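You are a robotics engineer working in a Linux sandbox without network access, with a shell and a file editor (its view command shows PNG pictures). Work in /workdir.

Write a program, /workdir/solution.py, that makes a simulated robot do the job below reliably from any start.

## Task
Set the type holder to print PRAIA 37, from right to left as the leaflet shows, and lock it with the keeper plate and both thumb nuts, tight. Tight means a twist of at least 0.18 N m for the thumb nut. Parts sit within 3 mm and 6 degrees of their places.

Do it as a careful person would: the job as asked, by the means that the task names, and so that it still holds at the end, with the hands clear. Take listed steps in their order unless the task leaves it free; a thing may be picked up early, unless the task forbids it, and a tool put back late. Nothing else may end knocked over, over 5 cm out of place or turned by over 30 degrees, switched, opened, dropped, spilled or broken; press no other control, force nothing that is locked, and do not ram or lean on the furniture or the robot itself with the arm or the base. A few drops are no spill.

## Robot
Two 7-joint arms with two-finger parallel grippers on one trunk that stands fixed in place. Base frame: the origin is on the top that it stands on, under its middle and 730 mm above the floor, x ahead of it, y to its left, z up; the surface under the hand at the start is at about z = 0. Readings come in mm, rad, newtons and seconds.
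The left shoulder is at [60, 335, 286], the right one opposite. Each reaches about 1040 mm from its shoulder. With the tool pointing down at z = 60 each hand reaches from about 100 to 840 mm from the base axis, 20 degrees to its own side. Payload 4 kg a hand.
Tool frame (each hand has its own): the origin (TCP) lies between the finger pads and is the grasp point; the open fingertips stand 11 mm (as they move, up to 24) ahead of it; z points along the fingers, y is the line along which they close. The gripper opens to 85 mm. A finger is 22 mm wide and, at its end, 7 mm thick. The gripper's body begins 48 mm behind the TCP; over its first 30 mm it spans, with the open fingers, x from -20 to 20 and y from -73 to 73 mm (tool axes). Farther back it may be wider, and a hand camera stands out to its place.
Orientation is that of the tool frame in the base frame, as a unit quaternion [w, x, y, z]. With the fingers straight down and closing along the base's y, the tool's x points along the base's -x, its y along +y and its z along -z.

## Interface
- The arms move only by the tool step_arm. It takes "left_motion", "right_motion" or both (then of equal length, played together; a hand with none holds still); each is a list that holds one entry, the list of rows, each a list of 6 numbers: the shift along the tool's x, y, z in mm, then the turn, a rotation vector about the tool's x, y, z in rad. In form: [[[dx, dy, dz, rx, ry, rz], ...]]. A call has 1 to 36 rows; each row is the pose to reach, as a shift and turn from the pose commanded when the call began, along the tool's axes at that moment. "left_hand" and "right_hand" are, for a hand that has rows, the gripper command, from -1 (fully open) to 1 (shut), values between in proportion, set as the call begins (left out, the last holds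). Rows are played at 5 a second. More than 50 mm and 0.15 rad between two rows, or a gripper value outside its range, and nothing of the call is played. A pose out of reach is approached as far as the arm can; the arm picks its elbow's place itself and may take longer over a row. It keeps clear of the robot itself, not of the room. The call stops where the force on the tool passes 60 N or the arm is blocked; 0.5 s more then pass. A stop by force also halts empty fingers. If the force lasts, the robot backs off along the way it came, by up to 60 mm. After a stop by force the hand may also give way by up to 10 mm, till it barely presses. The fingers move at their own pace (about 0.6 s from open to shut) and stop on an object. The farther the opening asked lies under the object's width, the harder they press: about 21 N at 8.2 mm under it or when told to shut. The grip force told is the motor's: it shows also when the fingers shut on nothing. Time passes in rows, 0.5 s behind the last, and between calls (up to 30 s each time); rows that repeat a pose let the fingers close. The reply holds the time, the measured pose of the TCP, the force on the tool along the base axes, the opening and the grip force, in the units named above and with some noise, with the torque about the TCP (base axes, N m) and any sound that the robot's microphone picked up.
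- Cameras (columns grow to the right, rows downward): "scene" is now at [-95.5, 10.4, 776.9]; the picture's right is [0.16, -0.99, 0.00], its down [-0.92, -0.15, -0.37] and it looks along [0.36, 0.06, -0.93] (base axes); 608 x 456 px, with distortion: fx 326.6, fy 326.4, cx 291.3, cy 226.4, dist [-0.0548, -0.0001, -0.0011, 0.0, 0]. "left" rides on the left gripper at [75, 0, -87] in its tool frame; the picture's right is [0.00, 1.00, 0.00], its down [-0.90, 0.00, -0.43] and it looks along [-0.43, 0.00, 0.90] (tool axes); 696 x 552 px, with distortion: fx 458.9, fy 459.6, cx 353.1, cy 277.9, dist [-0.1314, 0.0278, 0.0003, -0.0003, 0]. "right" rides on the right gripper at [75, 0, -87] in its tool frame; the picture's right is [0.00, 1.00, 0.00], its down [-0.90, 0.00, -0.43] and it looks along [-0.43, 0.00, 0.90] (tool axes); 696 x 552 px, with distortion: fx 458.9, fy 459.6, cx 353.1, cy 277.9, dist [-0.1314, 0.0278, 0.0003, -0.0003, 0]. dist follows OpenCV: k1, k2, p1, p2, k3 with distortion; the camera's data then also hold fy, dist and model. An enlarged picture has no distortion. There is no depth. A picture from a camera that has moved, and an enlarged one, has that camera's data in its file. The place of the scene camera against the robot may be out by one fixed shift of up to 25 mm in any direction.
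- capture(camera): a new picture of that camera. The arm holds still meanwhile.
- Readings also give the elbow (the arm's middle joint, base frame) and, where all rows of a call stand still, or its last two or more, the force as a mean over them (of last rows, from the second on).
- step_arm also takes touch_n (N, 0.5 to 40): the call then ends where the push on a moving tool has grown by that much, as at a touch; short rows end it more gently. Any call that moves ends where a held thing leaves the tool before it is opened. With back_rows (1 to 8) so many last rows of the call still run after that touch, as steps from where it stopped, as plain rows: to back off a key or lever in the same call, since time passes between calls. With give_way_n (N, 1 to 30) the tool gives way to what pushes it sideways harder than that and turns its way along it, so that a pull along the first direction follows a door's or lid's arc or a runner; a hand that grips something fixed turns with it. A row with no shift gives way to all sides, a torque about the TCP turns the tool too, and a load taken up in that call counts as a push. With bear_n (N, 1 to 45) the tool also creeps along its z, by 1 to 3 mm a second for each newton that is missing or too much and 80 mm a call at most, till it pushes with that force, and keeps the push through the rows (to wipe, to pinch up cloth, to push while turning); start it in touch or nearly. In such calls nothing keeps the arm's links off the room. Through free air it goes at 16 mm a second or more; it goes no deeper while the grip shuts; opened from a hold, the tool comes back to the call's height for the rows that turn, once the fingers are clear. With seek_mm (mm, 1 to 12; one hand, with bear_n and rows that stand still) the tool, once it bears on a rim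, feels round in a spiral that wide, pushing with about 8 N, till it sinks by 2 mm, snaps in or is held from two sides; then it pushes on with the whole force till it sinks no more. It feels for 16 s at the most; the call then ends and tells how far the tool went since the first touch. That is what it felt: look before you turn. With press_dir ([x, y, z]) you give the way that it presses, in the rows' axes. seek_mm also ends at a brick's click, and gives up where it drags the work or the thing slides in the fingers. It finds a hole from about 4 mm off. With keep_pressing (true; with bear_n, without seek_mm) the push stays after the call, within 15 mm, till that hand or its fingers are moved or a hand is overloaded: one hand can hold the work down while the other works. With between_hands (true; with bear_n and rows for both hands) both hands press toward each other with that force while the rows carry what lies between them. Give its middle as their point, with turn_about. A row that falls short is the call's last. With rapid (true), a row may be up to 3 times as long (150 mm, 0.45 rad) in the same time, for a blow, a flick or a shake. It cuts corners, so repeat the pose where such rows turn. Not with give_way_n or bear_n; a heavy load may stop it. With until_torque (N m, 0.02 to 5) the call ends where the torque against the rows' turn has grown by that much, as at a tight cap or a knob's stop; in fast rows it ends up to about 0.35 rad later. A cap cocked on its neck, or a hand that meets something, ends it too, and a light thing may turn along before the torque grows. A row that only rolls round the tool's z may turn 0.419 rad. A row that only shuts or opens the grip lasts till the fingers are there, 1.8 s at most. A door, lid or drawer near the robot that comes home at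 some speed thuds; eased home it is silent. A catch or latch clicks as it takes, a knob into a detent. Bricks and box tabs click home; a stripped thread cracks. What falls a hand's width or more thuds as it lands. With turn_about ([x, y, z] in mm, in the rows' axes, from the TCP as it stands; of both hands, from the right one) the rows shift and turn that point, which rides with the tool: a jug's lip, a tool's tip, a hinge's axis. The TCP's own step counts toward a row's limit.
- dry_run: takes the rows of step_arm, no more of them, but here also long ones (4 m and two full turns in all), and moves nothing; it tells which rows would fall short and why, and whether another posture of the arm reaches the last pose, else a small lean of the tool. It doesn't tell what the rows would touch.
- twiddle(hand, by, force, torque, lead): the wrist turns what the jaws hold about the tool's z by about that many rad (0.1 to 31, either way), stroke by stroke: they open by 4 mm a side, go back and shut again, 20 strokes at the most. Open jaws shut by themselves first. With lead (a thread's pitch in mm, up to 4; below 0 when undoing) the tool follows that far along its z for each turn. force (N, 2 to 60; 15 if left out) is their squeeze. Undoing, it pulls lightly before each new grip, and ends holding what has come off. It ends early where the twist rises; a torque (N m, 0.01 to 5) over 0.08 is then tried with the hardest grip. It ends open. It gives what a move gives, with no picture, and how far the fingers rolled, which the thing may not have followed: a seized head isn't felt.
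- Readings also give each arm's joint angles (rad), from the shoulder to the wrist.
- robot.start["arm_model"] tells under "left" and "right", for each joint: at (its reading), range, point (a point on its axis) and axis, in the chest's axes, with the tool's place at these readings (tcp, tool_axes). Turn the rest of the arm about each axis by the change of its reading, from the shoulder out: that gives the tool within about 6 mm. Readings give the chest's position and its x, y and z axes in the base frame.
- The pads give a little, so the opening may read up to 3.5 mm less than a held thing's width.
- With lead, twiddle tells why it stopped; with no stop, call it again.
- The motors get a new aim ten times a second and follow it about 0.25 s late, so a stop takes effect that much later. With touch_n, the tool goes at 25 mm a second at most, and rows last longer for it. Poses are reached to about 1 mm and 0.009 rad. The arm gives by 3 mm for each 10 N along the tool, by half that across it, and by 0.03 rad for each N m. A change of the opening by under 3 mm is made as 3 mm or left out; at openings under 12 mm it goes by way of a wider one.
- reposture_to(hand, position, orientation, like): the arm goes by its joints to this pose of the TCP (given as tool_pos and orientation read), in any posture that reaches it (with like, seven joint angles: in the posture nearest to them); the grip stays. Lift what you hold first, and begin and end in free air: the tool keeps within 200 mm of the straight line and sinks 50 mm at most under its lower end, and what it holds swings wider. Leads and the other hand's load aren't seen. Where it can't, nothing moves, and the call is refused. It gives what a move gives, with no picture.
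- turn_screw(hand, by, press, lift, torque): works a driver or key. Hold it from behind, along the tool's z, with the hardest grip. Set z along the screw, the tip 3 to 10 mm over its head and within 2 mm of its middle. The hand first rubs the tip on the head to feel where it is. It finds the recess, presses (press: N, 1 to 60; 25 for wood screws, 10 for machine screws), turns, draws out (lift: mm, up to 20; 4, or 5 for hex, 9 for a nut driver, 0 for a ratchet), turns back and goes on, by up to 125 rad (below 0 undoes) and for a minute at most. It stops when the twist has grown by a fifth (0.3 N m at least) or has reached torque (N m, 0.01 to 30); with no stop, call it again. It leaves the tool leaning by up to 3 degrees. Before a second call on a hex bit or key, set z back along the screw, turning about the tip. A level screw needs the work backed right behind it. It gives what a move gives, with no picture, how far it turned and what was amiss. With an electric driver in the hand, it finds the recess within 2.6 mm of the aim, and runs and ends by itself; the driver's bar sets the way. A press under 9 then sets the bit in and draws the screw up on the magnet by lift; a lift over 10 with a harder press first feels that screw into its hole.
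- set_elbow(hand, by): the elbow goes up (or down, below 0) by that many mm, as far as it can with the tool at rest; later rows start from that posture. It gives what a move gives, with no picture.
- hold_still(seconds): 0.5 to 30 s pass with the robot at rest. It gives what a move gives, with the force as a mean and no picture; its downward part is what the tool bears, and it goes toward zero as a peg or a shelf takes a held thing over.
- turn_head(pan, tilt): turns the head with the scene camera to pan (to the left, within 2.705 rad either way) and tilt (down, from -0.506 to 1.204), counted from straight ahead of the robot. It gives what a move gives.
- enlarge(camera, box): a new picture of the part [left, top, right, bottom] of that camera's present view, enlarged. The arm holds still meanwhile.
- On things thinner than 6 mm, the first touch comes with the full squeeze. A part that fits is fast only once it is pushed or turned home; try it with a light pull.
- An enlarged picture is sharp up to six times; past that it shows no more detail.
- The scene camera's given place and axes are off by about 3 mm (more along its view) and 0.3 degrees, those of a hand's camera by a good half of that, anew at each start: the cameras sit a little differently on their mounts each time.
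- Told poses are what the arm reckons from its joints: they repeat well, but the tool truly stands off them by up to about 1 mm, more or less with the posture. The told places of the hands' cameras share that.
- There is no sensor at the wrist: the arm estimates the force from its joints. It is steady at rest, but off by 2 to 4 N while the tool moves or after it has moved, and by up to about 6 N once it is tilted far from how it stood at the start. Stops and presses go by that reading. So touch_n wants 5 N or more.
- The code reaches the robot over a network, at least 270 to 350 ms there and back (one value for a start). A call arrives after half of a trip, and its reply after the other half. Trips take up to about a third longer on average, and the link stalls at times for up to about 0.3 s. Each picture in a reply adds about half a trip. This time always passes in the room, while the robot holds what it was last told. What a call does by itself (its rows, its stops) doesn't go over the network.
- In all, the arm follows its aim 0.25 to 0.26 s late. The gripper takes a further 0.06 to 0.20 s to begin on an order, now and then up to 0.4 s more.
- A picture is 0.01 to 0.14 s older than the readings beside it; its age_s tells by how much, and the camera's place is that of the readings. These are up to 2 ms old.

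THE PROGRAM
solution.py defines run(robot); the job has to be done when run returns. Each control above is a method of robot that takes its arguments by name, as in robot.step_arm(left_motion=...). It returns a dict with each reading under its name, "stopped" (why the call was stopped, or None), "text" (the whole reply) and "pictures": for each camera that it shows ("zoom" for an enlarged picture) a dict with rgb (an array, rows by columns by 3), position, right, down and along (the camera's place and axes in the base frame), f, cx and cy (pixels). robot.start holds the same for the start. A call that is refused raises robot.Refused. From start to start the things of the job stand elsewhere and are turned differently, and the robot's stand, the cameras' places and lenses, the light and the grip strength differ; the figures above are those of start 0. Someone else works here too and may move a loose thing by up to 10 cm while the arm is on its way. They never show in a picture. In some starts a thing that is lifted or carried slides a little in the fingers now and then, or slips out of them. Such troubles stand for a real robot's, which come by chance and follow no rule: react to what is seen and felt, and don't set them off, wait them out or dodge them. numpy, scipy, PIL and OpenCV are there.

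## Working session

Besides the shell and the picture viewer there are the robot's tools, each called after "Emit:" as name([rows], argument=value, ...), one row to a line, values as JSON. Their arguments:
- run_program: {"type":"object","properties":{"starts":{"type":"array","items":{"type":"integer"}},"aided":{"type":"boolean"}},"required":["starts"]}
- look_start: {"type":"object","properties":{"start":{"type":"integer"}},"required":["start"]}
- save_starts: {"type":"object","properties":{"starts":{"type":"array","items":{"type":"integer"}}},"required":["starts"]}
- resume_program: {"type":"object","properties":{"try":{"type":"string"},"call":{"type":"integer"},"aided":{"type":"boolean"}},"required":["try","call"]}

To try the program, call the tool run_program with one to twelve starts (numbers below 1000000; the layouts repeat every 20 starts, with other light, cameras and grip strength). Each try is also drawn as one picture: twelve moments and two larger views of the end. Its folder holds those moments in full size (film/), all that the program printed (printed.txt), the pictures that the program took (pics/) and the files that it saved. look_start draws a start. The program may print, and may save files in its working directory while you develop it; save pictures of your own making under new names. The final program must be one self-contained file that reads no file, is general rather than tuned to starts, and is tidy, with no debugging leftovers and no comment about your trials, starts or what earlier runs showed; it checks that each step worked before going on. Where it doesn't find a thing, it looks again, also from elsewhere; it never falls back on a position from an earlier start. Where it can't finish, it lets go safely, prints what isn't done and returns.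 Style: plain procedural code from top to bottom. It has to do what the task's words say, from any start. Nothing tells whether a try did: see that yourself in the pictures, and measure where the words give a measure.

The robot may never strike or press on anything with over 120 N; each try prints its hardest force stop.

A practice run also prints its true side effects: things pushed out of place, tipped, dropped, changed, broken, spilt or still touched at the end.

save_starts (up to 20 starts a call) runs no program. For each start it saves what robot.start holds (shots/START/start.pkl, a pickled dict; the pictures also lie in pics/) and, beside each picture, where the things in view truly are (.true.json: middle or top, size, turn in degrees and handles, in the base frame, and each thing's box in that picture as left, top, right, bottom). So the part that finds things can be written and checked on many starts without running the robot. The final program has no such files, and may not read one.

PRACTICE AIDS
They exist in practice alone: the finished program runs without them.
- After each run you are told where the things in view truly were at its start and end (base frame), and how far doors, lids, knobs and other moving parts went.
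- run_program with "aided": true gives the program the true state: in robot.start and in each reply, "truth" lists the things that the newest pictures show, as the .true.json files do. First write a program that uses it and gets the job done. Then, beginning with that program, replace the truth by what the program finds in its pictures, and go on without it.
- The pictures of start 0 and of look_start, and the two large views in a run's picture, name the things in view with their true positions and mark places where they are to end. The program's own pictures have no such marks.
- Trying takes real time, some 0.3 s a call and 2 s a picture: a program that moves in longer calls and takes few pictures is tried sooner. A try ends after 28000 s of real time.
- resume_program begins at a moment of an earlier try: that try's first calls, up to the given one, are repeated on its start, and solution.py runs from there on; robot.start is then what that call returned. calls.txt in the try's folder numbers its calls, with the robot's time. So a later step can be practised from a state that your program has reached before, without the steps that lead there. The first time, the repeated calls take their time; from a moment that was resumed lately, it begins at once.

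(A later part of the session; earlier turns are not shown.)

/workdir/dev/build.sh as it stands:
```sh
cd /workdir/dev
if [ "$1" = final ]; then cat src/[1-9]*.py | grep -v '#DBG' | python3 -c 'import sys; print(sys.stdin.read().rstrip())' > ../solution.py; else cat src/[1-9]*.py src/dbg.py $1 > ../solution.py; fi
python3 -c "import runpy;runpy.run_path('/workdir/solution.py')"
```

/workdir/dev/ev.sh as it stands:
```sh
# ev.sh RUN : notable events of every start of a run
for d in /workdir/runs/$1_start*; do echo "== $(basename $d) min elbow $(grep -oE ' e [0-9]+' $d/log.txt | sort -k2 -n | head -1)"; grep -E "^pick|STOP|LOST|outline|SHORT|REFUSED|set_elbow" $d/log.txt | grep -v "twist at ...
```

Emit:
run_program(starts=[240,241,242,243,244,245,246,247,248,249])

```text
start 240: the program ran to its end; ended at 904 s after 301 calls; force stops 0; side effects: none; picture: runs/045_start240/film.png
truly, at the start (base frame, mm): type holder middle [431.0, 2.0, 23.0], turned -87.0 degrees; letter p slug middle [170.0, 152.0, 12.0], turned -177.0 degrees; letter r slug middle [301.0, -128.0, 12.0], turned 174.0 degrees; letter a slug middle [296.0, -185.0, 12.0], turned 140.0 degrees; letter i slug middle [188.0, -228.0, 12.0], turned 156.0 degrees; letter a slug middle [152.0, 269.0, 12.0], turned -125.0 degrees; figure three slug middle [320.0, 243.0, 12.0], turned 1.0 degrees; figure seven slug middle [272.0, 237.0, 12.0], turned 172.0 degrees; keeper plate middle [194.0, 21.0, 4.0], turned -158.0 degrees; thumb nut middle [442.0, -166.0, 8.0], turned 79.0 degrees; thumb nut middle [369.0, -243.0, 8.0], turned -50.0 degrees; heel tip middle [360.0, -418.0, 135.0], turned -90.0 degrees; heel lift middle [360.0, -418.0, 126.0], turned -90.0 degrees;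 heel trim middle [360.0, -418.0, 118.0], turned -90.0 degrees; cracked heel block middle [360.0, -418.0, 101.0], turned -90.0 degrees; lasted sandal middle [360.0, -508.0, 74.0], turned -90.0 degrees
truly, at the end (base frame, mm): type holder middle [431.0, 2.0, 23.0], turned -87.0 degrees; letter p slug middle [388.0, -54.0, 26.0], turned -87.0 degrees; letter r slug middle [387.0, -38.0, 26.0], turned -87.0 degrees; letter a slug middle [386.0, -21.0, 26.0], turned -87.0 degrees; letter i slug middle [386.0, -6.0, 26.0], turned 93.0 degrees; letter a slug middle [385.0, 10.0, 26.0], turned -87.0 degrees; figure three slug middle [384.0, 36.0, 26.0], turned -87.0 degrees; figure seven slug middle [383.0, 53.0, 26.0], turned -87.0 degrees; keeper plate middle [385.0, -1.0, 26.0], turned -87.0 degrees; thumb nut middle [390.0, -85.0, 38.0], turned 78.0 degrees; thumb nut middle [381.0, 83.0, 38.0], turned -68.0 degrees; scrap tray middle [320.0, -745.0, 15.0], turned -90.0 degrees; lasted sandal middle [360.0, -508.0, 74.0], turned -90.0 degrees; heeling cradle middle [360.0, -505.0, 48.0], turned -90.0 degrees; heel tip middle [360.0, -418.0, 135.0], turned -90.0 degrees; heel lift middle [360.0, -418.0, 126.0], turned -90.0 degrees
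set 10 picks 11 lost 0 touch 4

start 241: the program ran to its end; ended at 883 s after 318 calls; force stops 0; side effects: none; picture: runs/045_start241/film.png
truly, at the start (base frame, mm): type holder middle [420.0, 12.0, 23.0], turned -89.0 degrees; letter p slug middle [294.0, 46.0, 12.0], turned -93.0 degrees; letter r slug middle [472.0, -250.0, 12.0], turned 130.0 degrees; letter a slug middle [441.0, 209.0, 12.0], turned 102.0 degrees; letter i slug middle [196.0, 52.0, 12.0], turned 13.0 degrees; letter a slug middle [266.0, 307.0, 12.0], turned -41.0 degrees; figure three slug middle [286.0, 210.0, 12.0], turned 154.0 degrees; figure seven slug middle [206.0, -260.0, 12.0], turned 154.0 degrees; keeper plate middle [271.0, -99.0, 4.0], turned -80.0 degrees; thumb nut middle [455.0, -147.0, 8.0], turned -13.0 degrees; thumb nut middle [355.0, -148.0, 8.0], turned 170.0 degrees; heel leaflet middle [629.0, -248.0, 133.0], turned -90.0 degrees; heel tip middle [360.0, -418.0, 135.0], turned -90.0 degrees; heel lift middle [360.0, -418.0, 126.0], turned -90.0 degrees; heel trim middle [360.0, -418.0, 118.0], turned -90.0 degrees; cracked heel block middle [360.0, -418.0, 101.0], turned -90.0 degrees
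truly, at the end (base frame, mm): type holder middle [420.0, 12.0, 23.0], turned -89.0 degrees; letter p slug middle [376.0, -42.0, 26.0], turned -89.0 degrees; letter r slug middle [376.0, -26.0, 26.0], turned -89.0 degrees; letter a slug middle [376.0, -9.0, 26.0], turned -89.0 degrees; letter i slug middle [375.0, 6.0, 26.0], turned -89.0 degrees; letter a slug middle [375.0, 23.0, 26.0], turned -89.0 degrees; figure three slug middle [374.0, 48.0, 26.0], turned -89.0 degrees; figure seven slug middle [374.0, 64.0, 26.0], turned -89.0 degrees; keeper plate middle [375.0, 11.0, 26.0], turned -89.0 degrees; thumb nut middle [377.0, -73.0, 38.0], turned -29.0 degrees; thumb nut middle [373.0, 95.0, 38.0], turned -177.0 degrees; scrap tray middle [320.0, -745.0, 15.0], turned -90.0 degrees; lasted sandal middle [360.0, -508.0, 74.0], turned -90.0 degrees; heeling cradle middle [360.0, -505.0, 48.0], turned -90.0 degrees; heel tip middle [360.0, -418.0, 135.0], turned -90.0 degrees; heel lift middle [360.0, -418.0, 126.0], turned -90.0 degrees
set 10 picks 12 lost 0 touch 2

start 242: the program ran to its end; ended at 866 s after 284 calls; force stops 0; side effects: none; picture: runs/045_start242/film.png
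truly, at the start (base frame, mm): type holder middle [323.0, -2.0, 23.0], turned 5.0 degrees; letter p slug middle [299.0, 171.0, 12.0], turned 94.0 degrees; letter r slug middle [321.0, -136.0, 12.0], turned 106.0 degrees; letter a slug middle [207.0, 128.0, 12.0], turned 91.0 degrees; letter i slug middle [248.0, -220.0, 12.0], turned 165.0 degrees; letter a slug middle [262.0, 135.0, 12.0], turned 85.0 degrees; figure three slug middle [359.0, 244.0, 12.0], turned 73.0 degrees; figure seven slug middle [385.0, -167.0, 12.0], turned 149.0 degrees; keeper plate middle [126.0, -166.0, 4.0], turned 93.0 degrees; thumb nut middle [304.0, -190.0, 8.0], turned -5.0 degrees; thumb nut middle [438.0, -288.0, 8.0], turned -83.0 degrees; heel tip middle [310.0, -467.0, 135.0], turned -90.0 degrees; heel lift middle [310.0, -468.0, 126.0], turned -90.0 degrees; heel trim middle [310.0, -468.0, 118.0], turned -90.0 degrees; figure four slug middle [350.0, 115.0, 12.0], turned -90.0 degrees; cracked heel block middle [310.0, -468.0, 101.0], turned -90.0 degrees
truly, at the end (base frame, mm): type holder middle [323.0, -2.0, 23.0], turned 5.0 degrees; letter p slug middle [380.0, -43.0, 26.0], turned 5.0 degrees; letter r slug middle [364.0, -44.0, 26.0], turned 5.0 degrees; letter a slug middle [316.0, -48.0, 26.0], turned 5.0 degrees; letter i slug middle [332.0, -47.0, 26.0], turned -175.0 degrees; letter a slug middle [347.0, -46.0, 26.0], turned 5.0 degrees; figure three slug middle [290.0, -51.0, 26.0], turned 5.0 degrees; figure seven slug middle [274.0, -52.0, 26.0], turned 5.0 degrees; keeper plate middle [327.0, -47.0, 26.0], turned -175.0 degrees; thumb nut middle [411.0, -40.0, 38.0], turned 0.0 degrees; thumb nut middle [244.0, -55.0, 38.0], turned -85.0 degrees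; lasted sandal middle [310.0, -558.0, 74.0], turned -90.0 degrees; scrap tray middle [270.0, -795.0, 15.0], turned -90.0 degrees; heel tip middle [310.0, -467.0, 135.0], turned -90.0 degrees; heel lift middle [310.0, -468.0, 126.0], turned -90.0 degrees; heel trim middle [310.0, -468.0, 118.0], turned -90.0 degrees
set 10 picks 10 lost 0 touch 2

start 243: the program ran to its end; ended at 1139 s after 434 calls; force stops 0; side effects: none; picture: runs/045_start243/film.png
truly, at the start (base frame, mm): type holder middle [422.0, 17.0, 23.0], turned -99.0 degrees; letter p slug middle [223.0, 184.0, 12.0], turned 96.0 degrees; letter r slug middle [242.0, -315.0, 12.0], turned 58.0 degrees; letter a slug middle [127.0, 101.0, 12.0], turned 36.0 degrees; letter i slug middle [278.0, -137.0, 12.0], turned -162.0 degrees; letter a slug middle [195.0, -70.0, 12.0], turned 174.0 degrees; figure three slug middle [226.0, -147.0, 12.0], turned -128.0 degrees; figure seven slug middle [255.0, -229.0, 12.0], turned -169.0 degrees; keeper plate middle [275.0, -3.0, 4.0], turned -90.0 degrees; thumb nut middle [391.0, -229.0, 8.0], turned 90.0 degrees; thumb nut middle [457.0, -232.0, 8.0], turned -94.0 degrees; heel tip middle [360.0, -418.0, 135.0], turned -90.0 degrees; heel lift middle [360.0, -418.0, 126.0], turned -90.0 degrees; heel trim middle [360.0, -418.0, 118.0], turned -90.0 degrees; cracked heel block middle [360.0, -418.0, 101.0], turned -90.0 degrees; heel leaflet middle [629.0, -248.0, 133.0], turned -90.0 degrees
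truly, at the end (base frame, mm): type holder middle [422.0, 17.0, 23.0], turned -99.0 degrees; letter p slug middle [369.0, -29.0, 26.0], turned -99.0 degrees; letter r slug middle [371.0, -13.0, 26.0], turned -99.0 degrees; letter a slug middle [379.0, 35.0, 26.0], turned -99.0 degrees; letter i slug middle [376.0, 19.0, 26.0], turned 81.0 degrees; letter a slug middle [374.0, 4.0, 26.0], turned -99.0 degrees; figure three slug middle [383.0, 61.0, 26.0], turned -99.0 degrees; figure seven slug middle [386.0, 76.0, 26.0], turned -99.0 degrees; keeper plate middle [377.0, 24.0, 26.0], turned -99.0 degrees; thumb nut middle [364.0, -59.0, 38.0], turned 63.0 degrees; thumb nut middle [391.0, 107.0, 38.0], turned -111.0 degrees; scrap tray middle [320.0, -745.0, 15.0], turned -90.0 degrees; lasted sandal middle [360.0, -508.0, 74.0], turned -90.0 degrees; heeling cradle middle [360.0, -505.0, 48.0], turned -90.0 degrees; heel tip middle [360.0, -418.0, 135.0], turned -90.0 degrees; heel lift middle [360.0, -418.0, 126.0], turned -90.0 degrees
set 10 picks 16 lost 1 touch 8

start 244: the program ran to its end; ended at 994 s after 339 calls; force stops 0; side effects: none; picture: runs/045_start244/film.png
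truly, at the start (base frame, mm): type holder middle [341.0, 41.0, 23.0], turned -90.0 degrees; letter p slug middle [201.0, 153.0, 12.0], turned 22.0 degrees; letter r slug middle [392.0, -119.0, 12.0], turned 154.0 degrees; letter a slug middle [139.0, 103.0, 12.0], turned -12.0 degrees; letter i slug middle [189.0, -155.0, 12.0], turned 75.0 degrees; letter a slug middle [186.0, 282.0, 12.0], turned 148.0 degrees; figure three slug middle [274.0, 181.0, 12.0], turned 164.0 degrees; figure seven slug middle [237.0, -189.0, 12.0], turned 137.0 degrees; keeper plate middle [217.0, 21.0, 4.0], turned -88.0 degrees; thumb nut middle [304.0, -102.0, 8.0], turned 143.0 degrees; thumb nut middle [359.0, -196.0, 8.0], turned 137.0 degrees; heel tip middle [310.0, -367.0, 135.0], turned -90.0 degrees; heel lift middle [310.0, -368.0, 126.0], turned -90.0 degrees; heel trim middle [310.0, -368.0, 118.0], turned -90.0 degrees; heel leaflet middle [579.0, -198.0, 133.0], turned -90.0 degrees; cracked heel block middle [310.0, -368.0, 101.0], turned -90.0 degrees
truly, at the end (base frame, mm): type holder middle [342.0, 42.0, 23.0], turned -90.0 degrees; letter p slug middle [296.0, -12.0, 26.0], turned -90.0 degrees; letter r slug middle [296.0, 4.0, 26.0], turned -90.0 degrees; letter a slug middle [296.0, 53.0, 26.0], turned -90.0 degrees; letter i slug middle [296.0, 37.0, 26.0], turned 90.0 degrees; letter a slug middle [296.0, 21.0, 26.0], turned -90.0 degrees; figure three slug middle [296.0, 79.0, 26.0], turned -90.0 degrees; figure seven slug middle [297.0, 95.0, 26.0], turned -90.0 degrees; keeper plate middle [296.0, 42.0, 26.0], turned -90.0 degrees; thumb nut middle [296.0, -42.0, 38.0], turned -168.0 degrees; thumb nut middle [296.0, 126.0, 38.0], turned 111.0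 degrees; scrap tray middle [270.0, -695.0, 15.0], turned -90.0 degrees; lasted sandal middle [310.0, -458.0, 74.0], turned -90.0 degrees; heeling cradle middle [310.0, -455.0, 48.0], turned -90.0 degrees; heel tip middle [310.0, -367.0, 135.0], turned -90.0 degrees; heel lift middle [310.0, -368.0, 126.0], turned -90.0 degrees
set 10 picks 13 lost 0 touch 3

start 245: the program ran to its end; ended at 911 s after 337 calls; force stops 0; side effects: none; picture: runs/045_start245/film.png
truly, at the start (base frame, mm): type holder middle [421.0, 97.0, 23.0], turned -90.0 degrees; letter p slug middle [252.0, 43.0, 12.0], turned -90.0 degrees; letter r slug middle [331.0, -56.0, 12.0], turned 85.0 degrees; letter a slug middle [324.0, 406.0, 12.0], turned -77.0 degrees; letter i slug middle [453.0, -80.0, 12.0], turned 56.0 degrees; letter a slug middle [174.0, 86.0, 12.0], turned 130.0 degrees; figure three slug middle [277.0, -6.0, 12.0], turned 17.0 degrees; figure seven slug middle [222.0, 6.0, 12.0], turned -90.0 degrees; keeper plate middle [200.0, 235.0, 4.0], turned 72.0 degrees; thumb nut middle [386.0, -54.0, 8.0], turned -176.0 degrees; thumb nut middle [313.0, -140.0, 8.0], turned -121.0 degrees; foil die leaflet middle [621.0, 302.0, 133.0], turned -91.0 degrees; heel tip middle [360.0, -317.0, 135.0], turned -90.0 degrees; heel lift middle [360.0, -317.0, 126.0], turned -90.0 degrees; heel trim middle [360.0, -317.0, 118.0], turned -90.0 degrees; cracked heel block middle [360.0, -318.0, 101.0], turned -90.0 degrees
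truly, at the end (base frame, mm): type holder middle [420.0, 97.0, 23.0], turned -90.0 degrees; letter p slug middle [375.0, 44.0, 26.0], turned -90.0 degrees; letter r slug middle [375.0, 60.0, 26.0], turned -90.0 degrees; letter a slug middle [375.0, 77.0, 26.0], turned -90.0 degrees; letter i slug middle [375.0, 92.0, 26.0], turned 90.0 degrees; letter a slug middle [375.0, 108.0, 26.0], turned -90.0 degrees; figure three slug middle [375.0, 134.0, 26.0], turned -90.0 degrees; figure seven slug middle [375.0, 150.0, 26.0], turned -90.0 degrees; keeper plate middle [375.0, 97.0, 26.0], turned 90.0 degrees; thumb nut middle [375.0, 13.0, 38.0], turned -132.0 degrees; thumb nut middle [375.0, 181.0, 38.0], turned -109.0 degrees; scrap tray middle [320.0, -645.0, 15.0], turned -90.0 degrees; lasted sandal middle [360.0, -408.0, 74.0], turned -90.0 degrees
set 10 picks 12 lost 0 touch 2

start 246: the program ran to its end; ended at 1044 s after 365 calls; force stops 0; side effects: none; picture: runs/045_start246/film.png
truly, at the start (base frame, mm): type holder middle [371.0, 47.0, 23.0], turned -90.0 degrees; letter p slug middle [161.0, 233.0, 12.0], turned -45.0 degrees; letter r slug middle [245.0, 195.0, 12.0], turned 32.0 degrees; letter a slug middle [200.0, 12.0, 12.0], turned 157.0 degrees; letter i slug middle [56.0, -68.0, 12.0], turned -35.0 degrees; letter a slug middle [255.0, -16.0, 12.0], turned 122.0 degrees; figure three slug middle [179.0, 318.0, 12.0], turned 102.0 degrees; figure seven slug middle [233.0, -186.0, 12.0], turned -148.0 degrees; keeper plate middle [135.0, 109.0, 4.0], turned -165.0 degrees; thumb nut middle [349.0, -112.0, 8.0], turned -167.0 degrees; thumb nut middle [405.0, -159.0, 8.0], turned -29.0 degrees; foil die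 leaflet middle [574.0, 273.0, 133.0], turned -91.0 degrees; figure four slug middle [350.0, 215.0, 12.0], turned -90.0 degrees; letter l slug middle [290.0, -145.0, 12.0], turned -90.0 degrees; heel leaflet middle [579.0, -198.0, 133.0], turned -90.0 degrees; heel tip middle [310.0, -367.0, 135.0], turned -90.0 degrees
truly, at the end (base frame, mm): type holder middle [371.0, 47.0, 23.0], turned -90.0 degrees; letter p slug middle [325.0, -6.0, 26.0], turned -90.0 degrees; letter r slug middle [325.0, 9.0, 26.0], turned -90.0 degrees; letter a slug middle [325.0, 27.0, 26.0], turned -90.0 degrees; letter i slug middle [325.0, 42.0, 26.0], turned -90.0 degrees; letter a slug middle [325.0, 58.0, 26.0], turned -90.0 degrees; figure three slug middle [325.0, 84.0, 26.0], turned -90.0 degrees; figure seven slug middle [326.0, 99.0, 26.0], turned -90.0 degrees; keeper plate middle [325.0, 47.0, 26.0], turned -90.0 degrees; thumb nut middle [325.0, 131.0, 38.0], turned -175.0 degrees; thumb nut middle [325.0, -37.0, 38.0], turned -27.0 degrees; scrap tray middle [270.0, -695.0, 15.0], turned -90.0 degrees; lasted sandal middle [310.0, -458.0, 74.0], turned -90.0 degrees; heeling cradle middle [310.0, -455.0, 48.0], turned -90.0 degrees; heel tip middle [310.0, -367.0, 135.0], turned -90.0 degrees; heel lift middle [310.0, -368.0, 126.0], turned -90.0 degrees
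set 10 picks 14 lost 0 touch 2

start 247: the program ran to its end; ended at 931 s after 345 calls; force stops 0; side effects: none; picture: runs/045_start247/film.png
truly, at the start (base frame, mm): type holder middle [301.0, -48.0, 23.0], turned -84.0 degrees; letter p slug middle [91.0, -70.0, 12.0], turned 142.0 degrees; letter r slug middle [278.0, -311.0, 12.0], turned 85.0 degrees; letter a slug middle [247.0, 216.0, 12.0], turned 69.0 degrees; letter i slug middle [152.0, -229.0, 12.0], turned 13.0 degrees; letter a slug middle [373.0, 127.0, 12.0], turned -6.0 degrees; figure three slug middle [156.0, 64.0, 12.0], turned 135.0 degrees; figure seven slug middle [110.0, 55.0, 12.0], turned 177.0 degrees; keeper plate middle [161.0, -83.0, 4.0], turned 82.0 degrees; thumb nut middle [294.0, -209.0, 8.0], turned -162.0 degrees; thumb nut middle [360.0, -266.0, 8.0], turned -133.0 degrees; heel tip middle [260.0, -467.0, 135.0], turned -90.0 degrees; lasted sandal middle [260.0, -558.0, 74.0], turned -90.0 degrees; heel lift middle [260.0, -467.0, 126.0], turned -90.0 degrees; heel trim middle [260.0, -468.0, 118.0], turned -90.0 degrees; cracked heel block middle [260.0, -468.0, 101.0], turned -90.0 degrees
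truly, at the end (base frame, mm): type holder middle [301.0, -48.0, 23.0], turned -84.0 degrees; letter p slug middle [261.0, -106.0, 26.0], turned -84.0 degrees; letter r slug middle [259.0, -90.0, 26.0], turned -84.0 degrees; letter a slug middle [254.0, -42.0, 26.0], turned -84.0 degrees; letter i slug middle [256.0, -58.0, 26.0], turned -84.0 degrees; letter a slug middle [258.0, -73.0, 26.0], turned -84.0 degrees; figure three slug middle [252.0, -16.0, 26.0], turned -84.0 degrees; figure seven slug middle [250.0, -1.0, 26.0], turned -84.0 degrees; keeper plate middle [256.0, -53.0, 26.0], turned 96.0 degrees; thumb nut middle [264.0, -137.0, 38.0], turned -172.0 degrees; thumb nut middle [247.0, 30.0, 38.0], turned -170.0 degrees; lasted sandal middle [260.0, -558.0, 74.0], turned -90.0 degrees; scrap tray middle [220.0, -795.0, 15.0], turned -90.0 degrees; heel tip middle [260.0, -467.0, 135.0], turned -90.0 degrees; heel lift middle [260.0, -467.0, 126.0], turned -90.0 degrees; heel trim middle [260.0, -468.0, 118.0], turned -90.0 degrees
set 10 picks 13 lost 0 touch 3

start 248: the program ran to its end; ended at 943 s after 326 calls; force stops 0; side effects: none; picture: runs/045_start248/film.png
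truly, at the start (base frame, mm): type holder middle [343.0, -55.0, 23.0], turned 91.0 degrees; letter p slug middle [177.0, 129.0, 12.0], turned -149.0 degrees; letter r slug middle [451.0, -162.0, 12.0], turned 168.0 degrees; letter a slug middle [142.0, -126.0, 12.0], turned -134.0 degrees; letter i slug middle [364.0, -321.0, 12.0], turned -156.0 degrees; letter a slug middle [249.0, 110.0, 12.0], turned -49.0 degrees; figure three slug middle [132.0, -73.0, 12.0], turned -34.0 degrees; figure seven slug middle [191.0, -315.0, 12.0], turned 174.0 degrees; keeper plate middle [209.0, -89.0, 4.0], turned -88.0 degrees; thumb nut middle [339.0, -217.0, 8.0], turned -68.0 degrees; thumb nut middle [417.0, -232.0, 8.0], turned -9.0 degrees; heel tip middle [310.0, -467.0, 135.0], turned -90.0 degrees; heel lift middle [310.0, -468.0, 126.0], turned -90.0 degrees; heel trim middle [310.0, -468.0, 118.0], turned -90.0 degrees; cracked heel block middle [310.0, -468.0, 101.0], turned -90.0 degrees; heel leaflet middle [579.0, -298.0, 133.0], turned -90.0 degrees
truly, at the end (base frame, mm): type holder middle [343.0, -55.0, 23.0], turned 91.0 degrees; letter p slug middle [388.0, -1.0, 26.0], turned 91.0 degrees; letter r slug middle [388.0, -17.0, 26.0], turned 91.0 degrees; letter a slug middle [389.0, -65.0, 26.0], turned 91.0 degrees; letter i slug middle [389.0, -49.0, 26.0], turned -89.0 degrees; letter a slug middle [388.0, -34.0, 26.0], turned 91.0 degrees; figure three slug middle [390.0, -91.0, 26.0], turned 91.0 degrees; figure seven slug middle [390.0, -107.0, 26.0], turned 91.0 degrees; keeper plate middle [389.0, -54.0, 26.0], turned -89.0 degrees; thumb nut middle [387.0, 30.0, 38.0], turned -70.0 degrees; thumb nut middle [390.0, -138.0, 38.0], turned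 -36.0 degrees; lasted sandal middle [310.0, -558.0, 74.0], turned -90.0 degrees; scrap tray middle [270.0, -795.0, 15.0], turned -90.0 degrees; heel tip middle [310.0, -467.0, 135.0], turned -90.0 degrees; heel lift middle [310.0, -468.0, 126.0], turned -90.0 degrees; heel trim middle [310.0, -468.0, 118.0], turned -90.0 degrees
set 10 picks 13 lost 0 touch 4

start 249: the program ran to its end; ended at 1030 s after 392 calls; force stops 0; side effects: none; picture: runs/045_start249/film.png
truly, at the start (base frame, mm): type holder middle [427.0, 110.0, 23.0], turned -93.0 degrees; letter p slug middle [466.0, 268.0, 12.0], turned 71.0 degrees; letter r slug middle [284.0, -76.0, 12.0], turned -108.0 degrees; letter a slug middle [177.0, 233.0, 12.0], turned -141.0 degrees; letter i slug middle [267.0, -19.0, 12.0], turned -44.0 degrees; letter a slug middle [301.0, 252.0, 12.0], turned 48.0 degrees; figure three slug middle [225.0, 401.0, 12.0], turned -128.0 degrees; figure seven slug middle [408.0, -84.0, 12.0], turned -161.0 degrees; keeper plate middle [225.0, 76.0, 4.0], turned -15.0 degrees; thumb nut middle [410.0, -35.0, 8.0], turned 176.0 degrees; thumb nut middle [455.0, -135.0, 8.0], turned 116.0 degrees; foil die leaflet middle [629.0, 295.0, 133.0], turned -90.0 degrees; figure four slug middle [400.0, 265.0, 12.0], turned -90.0 degrees; heel leaflet middle [629.0, -148.0, 133.0], turned -90.0 degrees; heel tip middle [360.0, -318.0, 135.0], turned -90.0 degrees; heel lift middle [360.0, -318.0, 126.0], turned -90.0 degrees
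truly, at the end (base frame, mm): type holder middle [427.0, 110.0, 23.0], turned -93.0 degrees; letter p slug middle [379.0, 59.0, 26.0], turned -93.0 degrees; letter r slug middle [380.0, 75.0, 26.0], turned -93.0 degrees; letter a slug middle [381.0, 92.0, 26.0], turned -93.0 degrees; letter i slug middle [382.0, 107.0, 26.0], turned -93.0 degrees; letter a slug middle [382.0, 123.0, 26.0], turned -93.0 degrees; figure three slug middle [384.0, 149.0, 26.0], turned -93.0 degrees; figure seven slug middle [384.0, 165.0, 26.0], turned -93.0 degrees; keeper plate middle [382.0, 112.0, 26.0], turned -93.0 degrees; thumb nut middle [386.0, 196.0, 38.0], turned -139.0 degrees; thumb nut middle [378.0, 28.0, 38.0], turned -180.0 degrees; scrap tray middle [320.0, -645.0, 15.0], turned -90.0 degrees; lasted sandal middle [360.0, -408.0, 74.0], turned -90.0 degrees
set 10 picks 14 lost 2 touch 3
```

```bash
cd /workdir && bash dev/build.sh final && wc -l solution.py && grep -n "DBG\|dbg" solution.py | head; python3 -c "import ast;ast.parse(open('/workdir/solution.py').read())"; bash dev/ev.sh 045 | head -80
```

```text
1854 solution.py
== 045_start240 min elbow  e 479
pick A left cost 1.21 width 18.0 flaw 0.22 direct False 
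== 045_start241 min elbow  e 435
pick A right cost 1.00 width 18.0 flaw 0.21 direct False 
set_elbow t246.8 elbows [53.0,415.0,698.2] [210.1,3.1,494.9] 
pick 7 left cost 0.96 width 14.2 flaw 0.21 direct False 
set_elbow t340.7 elbows [293.1,42.9,488.0] [55.0,-415.0,698.1] 
== 045_start242 min elbow  e 458
== 045_start243 min elbow  e 442
pick P right cost 0.49 width 15.0 flaw 0.21 direct False 
pick R left cost 1.66 width 16.4 flaw 0.21 direct False 
pick 7 left cost 0.45 width 14.2 flaw 0.21 direct False 
t535.7 l n10 [] at [259.5,-227.4,61.1] err [22.6,11.5,-0.1] o 0.0 e 543 STOP LEFT
LOST
pick 7 left cost 0.98 width 14.2 flaw 0.21 direct False 
== 045_start244 min elbow  e 405
pick P right cost 0.60 width 15.0 flaw 0.21 direct False 
pick A right cost 0.75 width 18.0 flaw 0.21 direct False 
pick 7 left cost 0.59 width 20.0 flaw 0.35 direct False 
set_elbow t392.8 elbows [318.9,26.0,419.0] [40.9,-415.2,696.9] 
t540.4 r n1 [15,0.08,4.54] at [296.6,-41.6,76.3] err [0.0,0.0,0.0] o 0.0 e 652 STOP the grip shut on nothing 
== 045_start245 min elbow  e 498
pick R left cost 0.34 width 20.0 flaw 0.31 direct False 
== 045_start246 min elbow  e 442
pick P right cost 1.16 width 15.0 flaw 0.21 direct False 
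pick I left cost 1.28 width 20.0 flaw 0.51 direct False 
pick 3 right cost 1.63 width 15.8 flaw 0.21 direct False 
pick 7 left cost 0.44 width 14.2 flaw 0.21 direct False 
== 045_start247 min elbow  e 439
pick R right cost 0.63 width 16.4 flaw 0.21 direct False 
pick I left cost 0.94 width 12.0 flaw 0.21 direct False 
pick A right cost 0.65 width 20.0 flaw 0.31 direct False 
== 045_start248 min elbow  e 451
pick P right cost 0.66 width 20.0 flaw 0.40 direct False 
pick R left cost 2.55 width 20.0 flaw 1.19 direct False 
pick A left cost 1.15 width 18.0 flaw 0.21 direct False 
== 045_start249 min elbow  e 444
t95.9 l n12 [] at [297.4,-58.7,111.0] err [-82.8,-144.7,19.5] o 0.0 e 600 STOP LEFT
LOST
pick 3 left cost 0.97 width 20.0 flaw 0.49 direct False 
t757.6 l n19 [] at [409.5,-110.4,110.3] err [37.6,-327.2,15.3] o 0.0 e 535 STOP LEFT
LOST
```

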